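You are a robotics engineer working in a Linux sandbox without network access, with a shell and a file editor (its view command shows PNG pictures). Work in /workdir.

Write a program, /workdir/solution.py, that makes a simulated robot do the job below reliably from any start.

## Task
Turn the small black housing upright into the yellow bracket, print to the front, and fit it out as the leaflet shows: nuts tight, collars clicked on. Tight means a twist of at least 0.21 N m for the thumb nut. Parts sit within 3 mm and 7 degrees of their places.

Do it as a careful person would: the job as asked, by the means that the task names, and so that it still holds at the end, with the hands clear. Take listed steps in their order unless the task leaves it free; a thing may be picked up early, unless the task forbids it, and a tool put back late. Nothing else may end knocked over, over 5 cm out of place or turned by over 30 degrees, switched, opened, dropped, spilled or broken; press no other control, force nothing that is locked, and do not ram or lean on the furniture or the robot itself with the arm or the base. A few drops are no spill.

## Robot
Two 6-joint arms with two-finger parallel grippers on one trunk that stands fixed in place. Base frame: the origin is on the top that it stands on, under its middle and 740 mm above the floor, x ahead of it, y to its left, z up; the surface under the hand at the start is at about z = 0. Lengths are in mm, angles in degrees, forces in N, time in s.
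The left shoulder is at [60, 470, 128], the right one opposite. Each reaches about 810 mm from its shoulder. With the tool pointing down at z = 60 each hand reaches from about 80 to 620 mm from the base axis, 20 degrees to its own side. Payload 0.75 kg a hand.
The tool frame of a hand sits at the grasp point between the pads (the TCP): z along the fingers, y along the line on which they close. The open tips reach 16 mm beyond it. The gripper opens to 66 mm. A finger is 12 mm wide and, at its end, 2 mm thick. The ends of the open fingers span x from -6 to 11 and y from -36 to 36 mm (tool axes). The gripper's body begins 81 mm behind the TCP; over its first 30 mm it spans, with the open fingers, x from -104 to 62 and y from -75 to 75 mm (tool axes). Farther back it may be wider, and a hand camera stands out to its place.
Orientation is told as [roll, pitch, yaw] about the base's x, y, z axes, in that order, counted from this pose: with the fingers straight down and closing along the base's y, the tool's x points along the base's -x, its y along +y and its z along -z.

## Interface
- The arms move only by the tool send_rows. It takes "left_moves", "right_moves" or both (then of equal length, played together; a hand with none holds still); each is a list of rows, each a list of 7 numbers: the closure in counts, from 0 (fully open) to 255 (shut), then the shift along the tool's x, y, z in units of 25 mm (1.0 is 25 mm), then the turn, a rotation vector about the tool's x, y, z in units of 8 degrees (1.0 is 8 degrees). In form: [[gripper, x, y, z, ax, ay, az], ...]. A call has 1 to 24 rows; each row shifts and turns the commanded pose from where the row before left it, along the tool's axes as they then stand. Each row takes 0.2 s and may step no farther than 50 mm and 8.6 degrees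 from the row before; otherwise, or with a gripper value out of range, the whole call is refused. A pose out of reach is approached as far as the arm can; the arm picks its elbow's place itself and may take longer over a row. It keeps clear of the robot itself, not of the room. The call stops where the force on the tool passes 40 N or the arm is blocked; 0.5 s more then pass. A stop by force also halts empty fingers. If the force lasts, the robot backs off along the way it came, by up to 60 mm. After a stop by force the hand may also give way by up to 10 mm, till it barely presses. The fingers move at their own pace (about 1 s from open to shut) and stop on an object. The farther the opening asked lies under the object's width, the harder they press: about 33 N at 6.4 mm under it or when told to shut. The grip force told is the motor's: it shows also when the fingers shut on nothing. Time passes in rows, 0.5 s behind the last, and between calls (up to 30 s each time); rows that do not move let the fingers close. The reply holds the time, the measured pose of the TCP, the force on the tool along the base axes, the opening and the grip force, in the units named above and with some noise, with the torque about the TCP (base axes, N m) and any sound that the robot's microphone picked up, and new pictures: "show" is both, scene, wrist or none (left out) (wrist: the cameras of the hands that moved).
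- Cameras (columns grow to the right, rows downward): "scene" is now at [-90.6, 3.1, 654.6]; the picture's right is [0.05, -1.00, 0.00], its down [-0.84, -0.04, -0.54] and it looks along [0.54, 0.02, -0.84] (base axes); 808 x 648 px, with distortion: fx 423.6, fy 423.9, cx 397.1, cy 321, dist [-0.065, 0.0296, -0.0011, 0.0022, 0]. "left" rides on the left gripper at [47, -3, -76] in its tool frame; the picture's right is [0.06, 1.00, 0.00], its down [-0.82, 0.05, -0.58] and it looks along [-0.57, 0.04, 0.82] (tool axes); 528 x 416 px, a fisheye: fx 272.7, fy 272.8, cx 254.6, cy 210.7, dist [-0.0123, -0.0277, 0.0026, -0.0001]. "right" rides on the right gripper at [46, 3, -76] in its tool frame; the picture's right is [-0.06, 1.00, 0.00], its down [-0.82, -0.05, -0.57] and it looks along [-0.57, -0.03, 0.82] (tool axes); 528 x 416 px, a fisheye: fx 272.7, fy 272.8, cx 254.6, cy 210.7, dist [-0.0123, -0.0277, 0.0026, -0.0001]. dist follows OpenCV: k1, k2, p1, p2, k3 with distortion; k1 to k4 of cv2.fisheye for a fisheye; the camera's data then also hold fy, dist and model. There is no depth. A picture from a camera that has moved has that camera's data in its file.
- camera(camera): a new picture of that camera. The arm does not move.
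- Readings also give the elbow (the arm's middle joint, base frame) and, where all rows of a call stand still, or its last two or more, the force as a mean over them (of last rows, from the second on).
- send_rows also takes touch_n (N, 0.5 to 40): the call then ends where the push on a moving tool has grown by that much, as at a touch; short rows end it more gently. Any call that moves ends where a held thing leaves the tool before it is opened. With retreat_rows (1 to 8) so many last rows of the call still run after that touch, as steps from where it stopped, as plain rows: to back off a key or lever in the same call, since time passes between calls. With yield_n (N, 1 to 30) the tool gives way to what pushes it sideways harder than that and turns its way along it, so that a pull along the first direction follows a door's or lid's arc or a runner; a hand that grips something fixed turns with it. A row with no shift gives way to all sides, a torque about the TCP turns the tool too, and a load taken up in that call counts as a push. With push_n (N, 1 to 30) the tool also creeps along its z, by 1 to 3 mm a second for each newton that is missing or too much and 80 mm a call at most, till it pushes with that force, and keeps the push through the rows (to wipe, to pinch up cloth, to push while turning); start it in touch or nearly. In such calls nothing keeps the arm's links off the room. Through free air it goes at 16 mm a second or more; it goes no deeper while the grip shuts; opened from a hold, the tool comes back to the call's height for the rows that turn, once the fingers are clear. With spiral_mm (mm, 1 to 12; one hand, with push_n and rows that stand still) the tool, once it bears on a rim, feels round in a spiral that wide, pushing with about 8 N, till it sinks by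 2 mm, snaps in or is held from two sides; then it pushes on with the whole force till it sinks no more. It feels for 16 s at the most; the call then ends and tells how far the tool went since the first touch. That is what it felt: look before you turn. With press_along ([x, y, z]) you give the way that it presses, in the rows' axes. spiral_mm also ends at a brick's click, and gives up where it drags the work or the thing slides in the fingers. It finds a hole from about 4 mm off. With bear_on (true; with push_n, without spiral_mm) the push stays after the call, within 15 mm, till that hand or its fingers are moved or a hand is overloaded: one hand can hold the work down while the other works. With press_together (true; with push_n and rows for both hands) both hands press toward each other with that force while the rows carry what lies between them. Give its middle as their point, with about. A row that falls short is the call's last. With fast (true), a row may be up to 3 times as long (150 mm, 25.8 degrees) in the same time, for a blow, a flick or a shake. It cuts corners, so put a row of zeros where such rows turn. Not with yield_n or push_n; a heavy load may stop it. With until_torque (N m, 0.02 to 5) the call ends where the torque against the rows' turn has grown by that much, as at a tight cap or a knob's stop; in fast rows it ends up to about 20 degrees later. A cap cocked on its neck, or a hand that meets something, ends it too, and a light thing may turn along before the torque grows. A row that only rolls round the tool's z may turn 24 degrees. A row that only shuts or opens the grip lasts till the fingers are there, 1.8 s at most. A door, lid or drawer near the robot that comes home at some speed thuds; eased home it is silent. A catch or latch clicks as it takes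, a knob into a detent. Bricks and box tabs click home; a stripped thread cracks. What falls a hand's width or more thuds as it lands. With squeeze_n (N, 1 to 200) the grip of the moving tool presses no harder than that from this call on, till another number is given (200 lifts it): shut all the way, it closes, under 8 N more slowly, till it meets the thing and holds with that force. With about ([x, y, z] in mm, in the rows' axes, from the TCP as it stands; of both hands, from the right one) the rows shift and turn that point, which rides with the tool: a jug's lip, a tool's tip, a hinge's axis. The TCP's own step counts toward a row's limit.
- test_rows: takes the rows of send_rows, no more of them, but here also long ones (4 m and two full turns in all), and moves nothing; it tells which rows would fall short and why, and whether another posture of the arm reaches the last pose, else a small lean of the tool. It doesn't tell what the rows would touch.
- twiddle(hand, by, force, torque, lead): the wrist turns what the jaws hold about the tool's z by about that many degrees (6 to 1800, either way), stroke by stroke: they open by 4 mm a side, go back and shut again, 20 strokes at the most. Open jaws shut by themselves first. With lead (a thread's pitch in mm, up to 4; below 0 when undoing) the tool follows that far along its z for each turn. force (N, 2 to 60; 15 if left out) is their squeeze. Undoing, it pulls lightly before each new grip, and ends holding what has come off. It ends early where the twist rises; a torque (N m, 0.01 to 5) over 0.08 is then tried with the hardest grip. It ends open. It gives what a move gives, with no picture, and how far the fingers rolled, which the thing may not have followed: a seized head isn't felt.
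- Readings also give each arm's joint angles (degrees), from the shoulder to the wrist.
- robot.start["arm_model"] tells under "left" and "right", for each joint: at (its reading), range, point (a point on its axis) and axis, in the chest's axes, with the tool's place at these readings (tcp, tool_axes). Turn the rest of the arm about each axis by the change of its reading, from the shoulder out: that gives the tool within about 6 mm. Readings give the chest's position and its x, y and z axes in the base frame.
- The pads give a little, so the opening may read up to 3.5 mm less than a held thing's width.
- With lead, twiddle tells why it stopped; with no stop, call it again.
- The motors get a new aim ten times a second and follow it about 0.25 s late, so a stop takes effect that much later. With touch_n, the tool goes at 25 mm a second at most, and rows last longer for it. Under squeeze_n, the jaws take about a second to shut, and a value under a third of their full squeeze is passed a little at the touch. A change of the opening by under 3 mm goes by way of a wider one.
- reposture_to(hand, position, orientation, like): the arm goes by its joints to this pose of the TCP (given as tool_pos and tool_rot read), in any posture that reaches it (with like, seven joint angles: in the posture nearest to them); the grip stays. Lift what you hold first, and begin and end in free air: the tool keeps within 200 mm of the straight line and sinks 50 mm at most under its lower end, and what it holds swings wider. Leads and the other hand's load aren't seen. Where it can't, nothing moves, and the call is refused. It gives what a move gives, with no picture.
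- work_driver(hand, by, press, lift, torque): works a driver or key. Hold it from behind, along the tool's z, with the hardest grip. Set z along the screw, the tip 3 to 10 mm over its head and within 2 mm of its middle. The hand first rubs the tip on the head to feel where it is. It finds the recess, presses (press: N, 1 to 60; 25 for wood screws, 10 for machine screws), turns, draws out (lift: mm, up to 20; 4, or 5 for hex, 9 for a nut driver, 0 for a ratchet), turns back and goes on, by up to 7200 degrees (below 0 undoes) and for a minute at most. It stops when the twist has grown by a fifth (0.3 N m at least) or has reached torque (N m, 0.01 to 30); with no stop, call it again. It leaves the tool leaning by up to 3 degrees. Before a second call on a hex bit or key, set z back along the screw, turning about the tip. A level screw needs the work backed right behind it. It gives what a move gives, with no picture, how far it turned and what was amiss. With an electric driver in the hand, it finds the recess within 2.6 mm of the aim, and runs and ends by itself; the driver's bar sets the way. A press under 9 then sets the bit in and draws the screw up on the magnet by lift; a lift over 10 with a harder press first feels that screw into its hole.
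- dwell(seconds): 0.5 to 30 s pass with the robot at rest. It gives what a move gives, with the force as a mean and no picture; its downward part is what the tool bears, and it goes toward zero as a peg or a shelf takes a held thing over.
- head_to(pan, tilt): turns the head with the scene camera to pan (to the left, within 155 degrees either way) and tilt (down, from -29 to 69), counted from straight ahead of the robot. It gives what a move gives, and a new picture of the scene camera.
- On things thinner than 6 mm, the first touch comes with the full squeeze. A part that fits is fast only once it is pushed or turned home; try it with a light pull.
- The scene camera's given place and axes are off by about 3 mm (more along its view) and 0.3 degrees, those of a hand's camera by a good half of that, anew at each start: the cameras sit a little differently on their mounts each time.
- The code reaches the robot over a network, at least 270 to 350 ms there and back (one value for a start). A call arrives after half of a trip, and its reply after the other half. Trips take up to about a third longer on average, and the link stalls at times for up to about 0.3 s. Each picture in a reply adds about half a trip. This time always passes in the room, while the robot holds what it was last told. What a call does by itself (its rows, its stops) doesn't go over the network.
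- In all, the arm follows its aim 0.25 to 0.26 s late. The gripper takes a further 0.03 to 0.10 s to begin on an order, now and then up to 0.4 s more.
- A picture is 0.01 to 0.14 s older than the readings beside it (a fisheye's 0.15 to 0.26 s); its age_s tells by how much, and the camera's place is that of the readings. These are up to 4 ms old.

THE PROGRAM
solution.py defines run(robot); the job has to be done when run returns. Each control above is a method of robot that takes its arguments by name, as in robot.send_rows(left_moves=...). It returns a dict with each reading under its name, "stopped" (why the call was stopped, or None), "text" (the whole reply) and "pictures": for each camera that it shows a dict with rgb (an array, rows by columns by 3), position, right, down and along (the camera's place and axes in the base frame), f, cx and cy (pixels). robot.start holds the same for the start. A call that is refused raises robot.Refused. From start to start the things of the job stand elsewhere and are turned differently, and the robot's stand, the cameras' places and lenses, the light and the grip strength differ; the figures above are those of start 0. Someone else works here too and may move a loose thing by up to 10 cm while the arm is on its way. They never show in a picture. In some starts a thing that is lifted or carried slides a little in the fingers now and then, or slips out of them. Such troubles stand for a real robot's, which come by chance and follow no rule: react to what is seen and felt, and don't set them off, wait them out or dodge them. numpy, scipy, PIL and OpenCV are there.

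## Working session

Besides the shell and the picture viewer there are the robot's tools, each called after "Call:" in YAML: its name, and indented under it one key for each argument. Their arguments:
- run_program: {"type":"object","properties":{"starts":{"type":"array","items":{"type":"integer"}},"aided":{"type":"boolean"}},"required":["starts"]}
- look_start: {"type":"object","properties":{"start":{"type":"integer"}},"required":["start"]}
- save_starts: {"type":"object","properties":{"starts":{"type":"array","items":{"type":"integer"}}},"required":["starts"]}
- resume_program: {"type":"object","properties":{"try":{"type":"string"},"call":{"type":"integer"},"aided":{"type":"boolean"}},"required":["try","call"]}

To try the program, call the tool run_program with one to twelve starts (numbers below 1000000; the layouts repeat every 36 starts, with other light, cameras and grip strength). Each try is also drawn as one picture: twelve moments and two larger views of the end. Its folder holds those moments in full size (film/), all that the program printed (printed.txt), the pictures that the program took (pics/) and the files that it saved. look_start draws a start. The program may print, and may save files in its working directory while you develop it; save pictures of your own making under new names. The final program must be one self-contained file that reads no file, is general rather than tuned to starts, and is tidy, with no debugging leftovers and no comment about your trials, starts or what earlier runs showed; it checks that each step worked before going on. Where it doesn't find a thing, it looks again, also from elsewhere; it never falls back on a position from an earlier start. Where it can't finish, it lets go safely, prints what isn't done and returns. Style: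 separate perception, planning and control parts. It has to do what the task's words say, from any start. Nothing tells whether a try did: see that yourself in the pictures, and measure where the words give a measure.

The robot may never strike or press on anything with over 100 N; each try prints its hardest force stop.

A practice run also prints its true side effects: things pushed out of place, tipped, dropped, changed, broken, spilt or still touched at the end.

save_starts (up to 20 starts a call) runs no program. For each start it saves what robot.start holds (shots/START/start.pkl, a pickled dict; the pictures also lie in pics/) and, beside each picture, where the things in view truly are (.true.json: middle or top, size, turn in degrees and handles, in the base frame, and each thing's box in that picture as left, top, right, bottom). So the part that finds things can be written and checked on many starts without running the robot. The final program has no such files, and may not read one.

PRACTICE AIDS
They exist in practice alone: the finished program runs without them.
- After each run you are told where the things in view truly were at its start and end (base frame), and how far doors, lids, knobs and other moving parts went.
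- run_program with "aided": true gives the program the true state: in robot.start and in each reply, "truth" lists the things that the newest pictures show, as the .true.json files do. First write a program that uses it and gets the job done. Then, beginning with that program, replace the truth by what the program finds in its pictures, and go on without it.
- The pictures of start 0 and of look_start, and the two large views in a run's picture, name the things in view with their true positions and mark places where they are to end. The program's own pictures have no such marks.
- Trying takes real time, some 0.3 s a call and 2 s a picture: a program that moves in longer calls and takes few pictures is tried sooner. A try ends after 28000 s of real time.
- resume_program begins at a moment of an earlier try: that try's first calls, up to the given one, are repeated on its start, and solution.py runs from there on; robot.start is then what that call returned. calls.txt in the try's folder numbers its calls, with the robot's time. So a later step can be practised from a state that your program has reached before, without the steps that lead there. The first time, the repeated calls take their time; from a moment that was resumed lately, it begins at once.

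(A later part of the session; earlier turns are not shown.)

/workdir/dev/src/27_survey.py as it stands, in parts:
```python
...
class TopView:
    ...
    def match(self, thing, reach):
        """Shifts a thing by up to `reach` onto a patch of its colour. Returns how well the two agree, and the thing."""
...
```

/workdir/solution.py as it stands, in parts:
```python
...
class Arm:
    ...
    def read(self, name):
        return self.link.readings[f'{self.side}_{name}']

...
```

```bash
cd /workdir/dev; cat > final.sh <<'EOF'
#!/bin/bash
# tidy build: no harness, no log/keep lines
cd /workdir/dev; cat src/*.py | grep -v -E '^\s*(log|keep)\(' | python3 -c "
import sys,re
s=sys.stdin.read(); s=re.sub(r'\n{4,}','\n\n\n',s).rstrip()+'\n'; sys.stdout.write(s)" > ${1:-/workdir/solution.py}; python3 -m py_compile ${1:-/workdir/solution.py}
EOF
chmod +x final.sh; ./final.sh /tmp/f0.py; cat > unused.py <<'EOF'
import ast,sys,re,collections
src=open(sys.argv[1]).read(); t=ast.parse(src)
uses=collections.Counter()
for n in ast.walk(t):
    if isinstance(n,ast.Name) and isinstance(n.ctx,ast.Load): uses[n.id]+=1
    if isinstance(n,ast.Attribute) and isinstance(n.ctx,ast.Load): uses[n.attr]+=1
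for n in ast.walk(t):
    names=[]
    if isinstance(n,(ast.FunctionDef,ast.ClassDef)): names=[n.name]
    if isinstance(n,ast.Name) and isinstance(n.ctx,ast.Store): names=[n.id]
    if isinstance(n,ast.Attribute) and isinstance(n.ctx,ast.Store): names=[n.attr]
    if isinstance(n,ast.alias): names=[n.asname or n.name]
    for x in names:
        if not uses[x] and x not in('_','run','__init__'): print('unused',x,n.lineno)
for f in ast.walk(t):
    if isinstance(f,ast.FunctionDef):
        loads={n.id for n in ast.walk(f) if isinstance(n,ast.Name) and isinstance(n.ctx,ast.Load)}
        for n in ast.walk(f):
            if isinstance(n,ast.Name) and isinstance(n.ctx,ast.Store) and n.id not in loads and n.id!='_': print('local unused',f.name,n.id,n.lineno)
        for a in f.args.args:
            if a.arg not in loads and a.arg!='self': print('arg unused',f.name,a.arg)
            
EOF
python3 unused.py /tmp/f0.py; grep -n "" src/*.py | grep -v -E ':\s*(log|keep)\(' | awk -F: '{s=$0; sub(/^[^:]*:[^:]*:/,"",s); if(length(s)>120) print $1":"$2}' | tr '\n' ' '
```

```text
unused on_plane 438
local unused project k 405
local unused observe fit 2001
src/10_shapes.py:60 src/15_things.py:32 src/15_things.py:51 src/15_things.py:68 src/15_things.py:112 src/15_things.py:122 src/15_things.py:132 src/15_things.py:133 src/15_things.py:134 src/15_things.py:135 src/15_things.py:136 src/20_vision.py:190 src/25_locate.py:4 src/25_locate.py:25 src/25_locate.py:44 src/27_survey.py:17 src/27_survey.py:33 src/27_survey.py:50 src/27_survey.py:75 src/27_survey.py:91 src/27_survey.py:100 src/27_survey.py:116 src/27_survey.py:123 src/27_survey.py:143 src/27_survey.py:154 src/27_survey.py:168 src/27_survey.py:174 src/27_survey.py:177 src/27_survey.py:192 src/27_survey.py:230 src/30_calib.py:7 src/30_calib.py:29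 src/40_plan.py:61 src/40_plan.py:62 src/40_plan.py:71 src/40_plan.py:73 src/40_plan.py:83 src/40_plan.py:94 src/40_plan.py:107 src/40_plan.py:160 src/40_plan.py:169 src/45_choose.py:13 src/45_choose.py:34 src/45_choose.py:69 src/45_choose.py:134 src/45_choose.py:147 src/45_choose.py:161 src/45_choose.py:167 src/45_choose.py:170 src/45_choose.py:184 src/47_bench.py:21 src/47_bench.py:22 src/47_bench.py:27 src/47_bench.py:28 src/47_bench.py:86 src/47_bench.py:99 src/47_bench.py:105 src/47_bench.py:137 src/47_bench.py:145 src/47_bench.py:158 src/47_bench.py:170 src/47_bench.py:173 src/47_bench.py:197 src/50_arm.py:11 src/50_arm.py:153 src/50_arm.py:155 src/50_arm.py:188 src/50_arm.py:228 src/50_arm.py:233 src/50_arm.py:246 src/50_arm.py:268 src/50_arm.py:329 src/60_job.py:126 src/60_job.py:145 src/60_job.py:211 src/60_job.py:282 src/60_job.py:294 src/60_job.py:309 
```

```bash
cd /workdir/dev; cat > wrap.py <<'EOF'
import tokenize,io,ast,glob,re
LIM=120
def try_wrap(src,ln):
    lines=src.split('\n'); line=lines[ln-1]; stack=[]; opts=[]
    toks=list(tokenize.generate_tokens(io.StringIO(src).readline)); infs=0
    for i,t in enumerate(toks):
        if t.type==tokenize.FSTRING_START: infs+=1
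        if t.type==tokenize.FSTRING_END: infs-=1
        if infs: continue
        if t.type==tokenize.OP and t.string in '([{': stack.append(t)
        elif t.type==tokenize.OP and t.string in ')]}': stack.pop()
        if t.start[0]==ln and stack:
            col=stack[-1].start[1]+1; cut=None
            if t.string==',' and toks[i+1].start[0]==ln: cut,pen=toks[i+1].start[1],1
            elif t.string in('for','if','else') and t.type==tokenize.NAME: cut,pen=t.start[1],{'for':0,'if':.5,'else':2}[t.string]
            elif t.string in('and','or'): cut,pen=t.start[1],1.2
            elif t.string=='+' and line[t.start[1]-1]==' ': cut,pen=t.start[1],2
            if cut and line[:cut].strip():
                a,b=line[:cut].rstrip(),' '*col+line[cut:]
                if len(a)<=LIM and len(b)<=LIM: opts.append((3*len(stack)+pen-len(a)/60,a,b))
    if opts:
        _,a,b=min(opts); lines[ln-1:ln]=[a,b]; return '\n'.join(lines)
for f in sorted(glob.glob('src/*.py')):
    src=open(f).read(); ref=ast.dump(ast.parse(src)); ln=1
    while ln<=len(src.split('\n')):
        l=src.split('\n')[ln-1]
        if len(l)>LIM and not re.match(r'\s*(log|keep)\(',l):
            new=try_wrap(src,ln)
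            if new: src=new; print('\n'.join(src.split('\n')[ln-1:ln+1]))
            else: print('MANUAL',f,ln,l)
        ln+=1
    assert ast.dump(ast.parse(src))==ref
    open(f,'w').write(src)
EOF
cp -r src src_prewrap; python3 wrap.py
```

```text
        a, b, c = (across ** 2).sum(1) + 1e-12, (entry[:, :2] * across).sum(1), (entry[:,
                                                                                       :2] ** 2).sum(1) - self.bore ** 2
    belly = arc(wide - 5.5, 5.5, 5.5, 270, 360, 4) + rectangle(-wide, wide, 0, 84.3)[2:] + arc(35 - wide, 35, 35, 180,
                                                                                               270, 9)
              Solid([(x, y, 85) for x, y in arc(-4, 0, 25, count=12)],
                    [(x, y, 600) for x, y in arc(-131, 0, 25, count=12)], 'grey')]
        solids += [Solid([at(8.3, 0.5, FINGER_TIP), at(-1.7, 0.5, FINGER_TIP), at(-1.7, 2.2, FINGER_TIP),
                          at(8.3, 2.2, FINGER_TIP)],
        return abs(angle_between(up, UP) - angle_between(resting_up, UP)) if self.round else angle_between(up,
                                                                                                           resting_up)
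                                                [(x, y, 265) for x, y in rectangle(132, 138, -210, 210)], 'white')],
                                         10), 0, 230, round=False)
SPRING = Kind('spring', 'green', ring_shape(10.2, 45, 6.5, 'green', 'green side'), 45, 11, 21, (0, 0, 32),
              rests=(STANDING, LYING))
SLIDER = Kind('slider', 'grey', ring_shape(11, 14, 6, 'white', 'white side'), 14, 11, 22, (0, 0, 7.5),
              rests=(STANDING, LYING))
SPOUT = Kind('hose spout', 'grey',
             Shape([cylinder(11, 0, 14, 'grey'), cylinder(15.5, 14, 17, 'grey'), cylinder(10.2, 17, 50, 'grey'),
                                          spot(7, 50, 'hole')], 3, rough=0.2), 50, 16, 20, (0, 0, 30),
             rests=(STANDING, (0, 99.1, 0)))
COLLAR = Kind('collar', 'orange', Shape([Tube(20, 16, 0, 17, 'orange'), Tube(20, 11.55, 17, 20.5, 'orange')], 3), 20.5,
              20, 40, (0, 0, 8),
def fit_edges(picture, bodies, others, pivot, spread, search=0, reaches=(6, 4, 2.5, 2), clear=3.0, depth_doubt=0.0,
              start=np.zeros(6)):
    return fit_edges(picture, [thing.body], others, thing.middle, spread, search,
                     depth_doubt=1.5 * thing.kind.depth_doubt)
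        best = max(best, (fit.score - oddness - 0.04 * max(0, strain - 1), inverse(picture.tool) @ fit.motion @ start,
                          fit.score),
    fit = fit_edges(picture, [(foot_plates(shoulders), pose())], [(robot_shape(shoulders), pose([0, 0, -0.1]))],
                    picture.pose[:3, 3],
        self.free = np.float32(picture.shows(pixels) & (np.linalg.norm(places - self.eye[:2],
                                                                       axis=-1) < 3 * self.eye[2]))
                'white': grey * ramp(light, -0.05, 0.1),
                'black': np.maximum(ramp(-light, 0.6, 0.85) * (1 - green), orange)}
                yield ((self.eye[:2] - corners[:, :2] * self.eye[2] / corners[:, 2:] - self.CORNER) / self.CELL)[:,
                                                                                                                 ::-1]
        return cv2.warpAffine(image, np.float32([[1, 0, -corner[0]], [0, 1, -corner[1]]]), tuple(size),
                              flags=cv2.INTER_NEAREST)
        union = cv2.matchTemplate(0.25 + 0.75 * free, inside,
                                  cv2.TM_CCORR) + cv2.matchTemplate(colour + 0.12 * (1 - free), around, cv2.TM_CCORR)
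            score, thing = max((self.match(thing.turned(angle), reach)
                                for angle in ((0,) if thing.spins_freely else angles)),
        whole = (stats[:, :2] > 0).all(1) & (stats[:, :2]
                                             + stats[:, 2:4] < self.SIZE[::-1]).all(1) | (colour == 'paper')
MANUAL src/27_survey.py 130         A part is more likely standing, as it was laid out. The housing casts the same shadow in several poses, so its edges count too.
MANUAL src/27_survey.py 150         """At most the things that `wanted` lists by their kinds, which have one colour. Known things are tried first."""
        while wanted and (fresh := [patch
                                    for patch in self.patches(wanted[0].colour, min(kind.radius for kind in wanted))
        fit = fit_edges(view.picture, [bracket.body], [], bracket.pose[:3, 3], [10, 10, 0.01, 0.01, 0.01, 3],
                        reaches=(4, 3, 2, 1.5))
MANUAL src/27_survey.py 183     """The poses near a thing's, resting as it does or in the other ways, that suit a patch of its colour about equally well."""
    trials += [view.settle(Thing(kind, kind.resting(rest, trials[0][1].middle)), 20, range(0, 360, 15))
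               for rest in rests]
MANUAL src/27_survey.py 202     """The guess at a resting thing whose edges a picture shows best, fitted to them; None if no score is over `least`."""
    fit = fit_edges(picture, [thing.body], others, thing.middle,
                    [1.5, 1.5, 1, 0.7, 0.7, 0.01 if thing.spins_freely else 1.5],
    SPREAD = np.r_[0.8, 0.8, 1.0, 2.0, 2.0, 2.0,  [0.5] * 6,  0.2, 0.4, 0.3, 0.6,  3.0, 3.0, 2.0,  1.0, 1.0, 1.0, 0.5,
                   0.5, 0.5,
        return np.hstack([joints, joints * np.radians(posture.joints - usual), joints[:, 1:5] * torques,
                          np.eye(6)[:, :3],
        at_shoulder = np.degrees(np.arccos((self.upper ** 2
                                            + length ** 2 - self.fore ** 2) / (2 * self.upper * length)))
        at_elbow = np.degrees(np.arccos((self.upper ** 2
                                         + self.fore ** 2 - length ** 2) / (2 * self.upper * self.fore)))
        slack = min(spare, self.off_foot(tool) + 8, np.hypot(*span[:2]) / 2 - 45, *(joints - self.limits[:, 0]),
                    *(self.limits[:, 1] - joints))
        return Posture(joints, np.array([self.shoulder, self.shoulder, elbow, wrist, wrist, wrist]), np.array(axes),
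                       slack, tool)
        spheres += [(x, s * (opening / 2 + y), z, 0) for s in (-1, 1) for x in (x0, (x0 + x1) / 2, x1)
                    for y in (y0, y1)]
        placed = [(solid, frame) for shape, frame in bodies
                  for solid in shape.solids if np.ptp(solid.corners, axis=0).min() > 1]
        points = np.vstack([carry(tool, self.spheres[:, :3]), wrist + share * (elbow - wrist),
                            elbow + share[:6] * (shoulder - elbow)])
    options = [(rise + sink + 3 * max(0, low[0] - rise) + 3 * max(0, low[1] - sink) + 1.5 * np.linalg.norm(bow)
                + 200 * abs(way)
        ups = {rise: up
               for rise, up in ups.items() if surroundings.passable(start, up, [min(margin, *ends[0])] * len(up))}
FITTING_PITCH = {0: 0, 12: 0.5, -12: 1.5, 22: 3, 32: 10, -22: 9,
                 -32: 24}  # the flatter the camera looks, the worse it aims
    for (pitch, effort), (shift, more), yaw in itertools.product(pitches.items(), along.items(),
                                                                 level_yaws(kind, frame)):
MANUAL src/45_choose.py 71         """How awkward it is to come down to a tool pose, to pick up or, by `lift`, to put down; infinite if it cannot be done."""
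MANUAL src/45_choose.py 136         """The first transfers toward the goal: one if that does, else two with a stop on the table. Empty if there are none.
                second = self.best(stop, pose(spot * [1, 1, 0]), TURNING_PITCH,
                                   30) if head_down else self.best(stop, goal, pitches, lift)
                    if (first := self.best(start, stop, LYING_PITCH, 30)) and (rest := self.plan(stop, goal, pitches,
                                                                                                 lift)):
        attitudes = sorted((tool_rotation(0, pitch) @ in_hand[:3, :3] for pitch in range(-54, 55, 2)),
                           key=self.kind.unsteadiness)
            effort, yaw = min((self.effort(side, thing.turned(yaw).pose @ inverse(in_hand), 30), yaw)
                              for yaw in range(0, 360, 20))
        free = [posture.slack > 3 and surroundings.clearance(tool, posture, 5) > 2
                for tool, posture in zip(tools, postures)]
    steps = [Step('housing', HOUSING, pose(POCKET_FLOOR * UP), WALL_TOP - POCKET_FLOOR, 4,
                  pitches={-10: 0, 0: 1, -20: 2, 10: 3, -30: 5})]
    steps += [Step(f'{name} toe clamp', CLAMP,
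                   pose([0, s * (STUD_Y - CLAMP_HOLE + 0.5), PEDESTAL_TOP], turn(90 * s * UP)),
    steps += [Step(f'{name} spout', SPOUT, pose(mouth - 14 * UP), 14, 4, 'housing', snug=True)
              for name, mouth in towers]
    steps += [Step(f'{name} collar', COLLAR, pose(2 * UP), 48, 8, f'{name} spout', point=(0, 0, 17))
              for name, _ in towers]
            found = view.find([step.kind for step in self.to_do if step.kind.colour == colour],
                              [thing for thing in known if thing not in hidden])
MANUAL src/47_bench.py 104         """Takes in the missing parts that a hand's picture shows beyond doubt. Returns the top view of what it shows well."""
                seen = by_edges(picture, silhouettes(picture, thing, others, kind.rests * (kind in self.fallen)),
                                others, 5, 0.35)
            thing, plan = min((option for option in options if option[1]), default=(None, []),
                              key=lambda option: total_effort(option[1]))
        around = Surroundings(self.linkages[transfer.side], self.bodies(thing), thing.kind.width,
                              (thing.kind.shape, inverse(transfer.grasp)))
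MANUAL src/47_bench.py 166                         if chooser.easiest(stop, ANY_PITCH)[0] < 12 and (transfer := self.chooser(thing).best(thing.pose, stop, ANY_PITCH, 30)):
MANUAL src/47_bench.py 178         """The arm that is to turn a nut, the nearer one if it can, with the tool pose at which a stroke begins and its length."""
            start, stroke = plan_strokes(Surroundings(self.linkages[side], self.bodies(nut), NUT.width + 10), grip,
                                         outward)
MANUAL src/47_bench.py 206         return places[np.argmax(np.minimum(crowd, 20) - 0.05 * np.linalg.norm(places - self.lost.get(kind, self.bracket.middle), axis=1))]
    return np.array([0.13, 0.3 + 0.0017 * np.hypot(*(posture.points[3] - posture.points[0])[:2]), 0.38, 0.18, 0.2,
                     0.18])
MANUAL src/50_arm.py 154         """Comes down toward a goal in stages, each making up for the miss of the one before. Tells whether nothing stopped it."""
            if not self.follow(leg(self.tool, self.sparing_shoulder(shifted(goal, height * UP), point), step=16),
                               touching):
            self.aim[2, 3] = after.bent(np.where(np.abs(turned) > 0.3, np.sign(turned) * joint_play(after),
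                                                 self.lead(after)))[2, 3]
MANUAL src/50_arm.py 231         `mouth` is the pose in which it stands upright in the mouth of the bore, `offset` how far aside of that it is to pass,
        ahead = max((ahead, -ahead),
                    key=lambda way: min(15, self.linkage.posture(leaning(tool, pivot, way, lean)).slack))
            self.bear([leaning(self.aim, carry(self.aim, end), ahead, -lean * share)
                       for share in np.linspace(0.2, 1, 5)])
MANUAL src/50_arm.py 273         """Turns what the fingers hold in small steps, on over its knurls, until it is tight. Returns the greatest twist."""
                            reaches=(10, 6, 4, 2.5)
                            if blur > 8 else (5, 3, 2), start=np.r_[0, 0, 0, roll * picture.pose[:3, 2]])
MANUAL src/60_job.py 126         """Looks with the hands where a part was lost and where the scene camera cannot, until none of a kind is missing."""
MANUAL src/60_job.py 145         """Looks for the parts that are hidden from the outset. What is not found is looked for again when it is needed."""
MANUAL src/60_job.py 211         """Brings the held thing to a pose, also if it has slid in the fingers on the way. Returns a picture from there."""
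        fit = fit_seat(picture, base, step.place[:3, 3] + step.entry * UP,
                       arm.own_bodies(picture) + self.bench.bodies(base))
        if Surroundings(arm.linkage, self.bench.bodies(),
                        arm.opening).clearance(shifted(goal, step.within * UP) @ inverse(arm.in_hand)) < -2:
                           hops=range(4) if step.snug else range(4 * attempt, 4 * attempt + 6),
                           twist=1.2 * (not step.kind.round))
```

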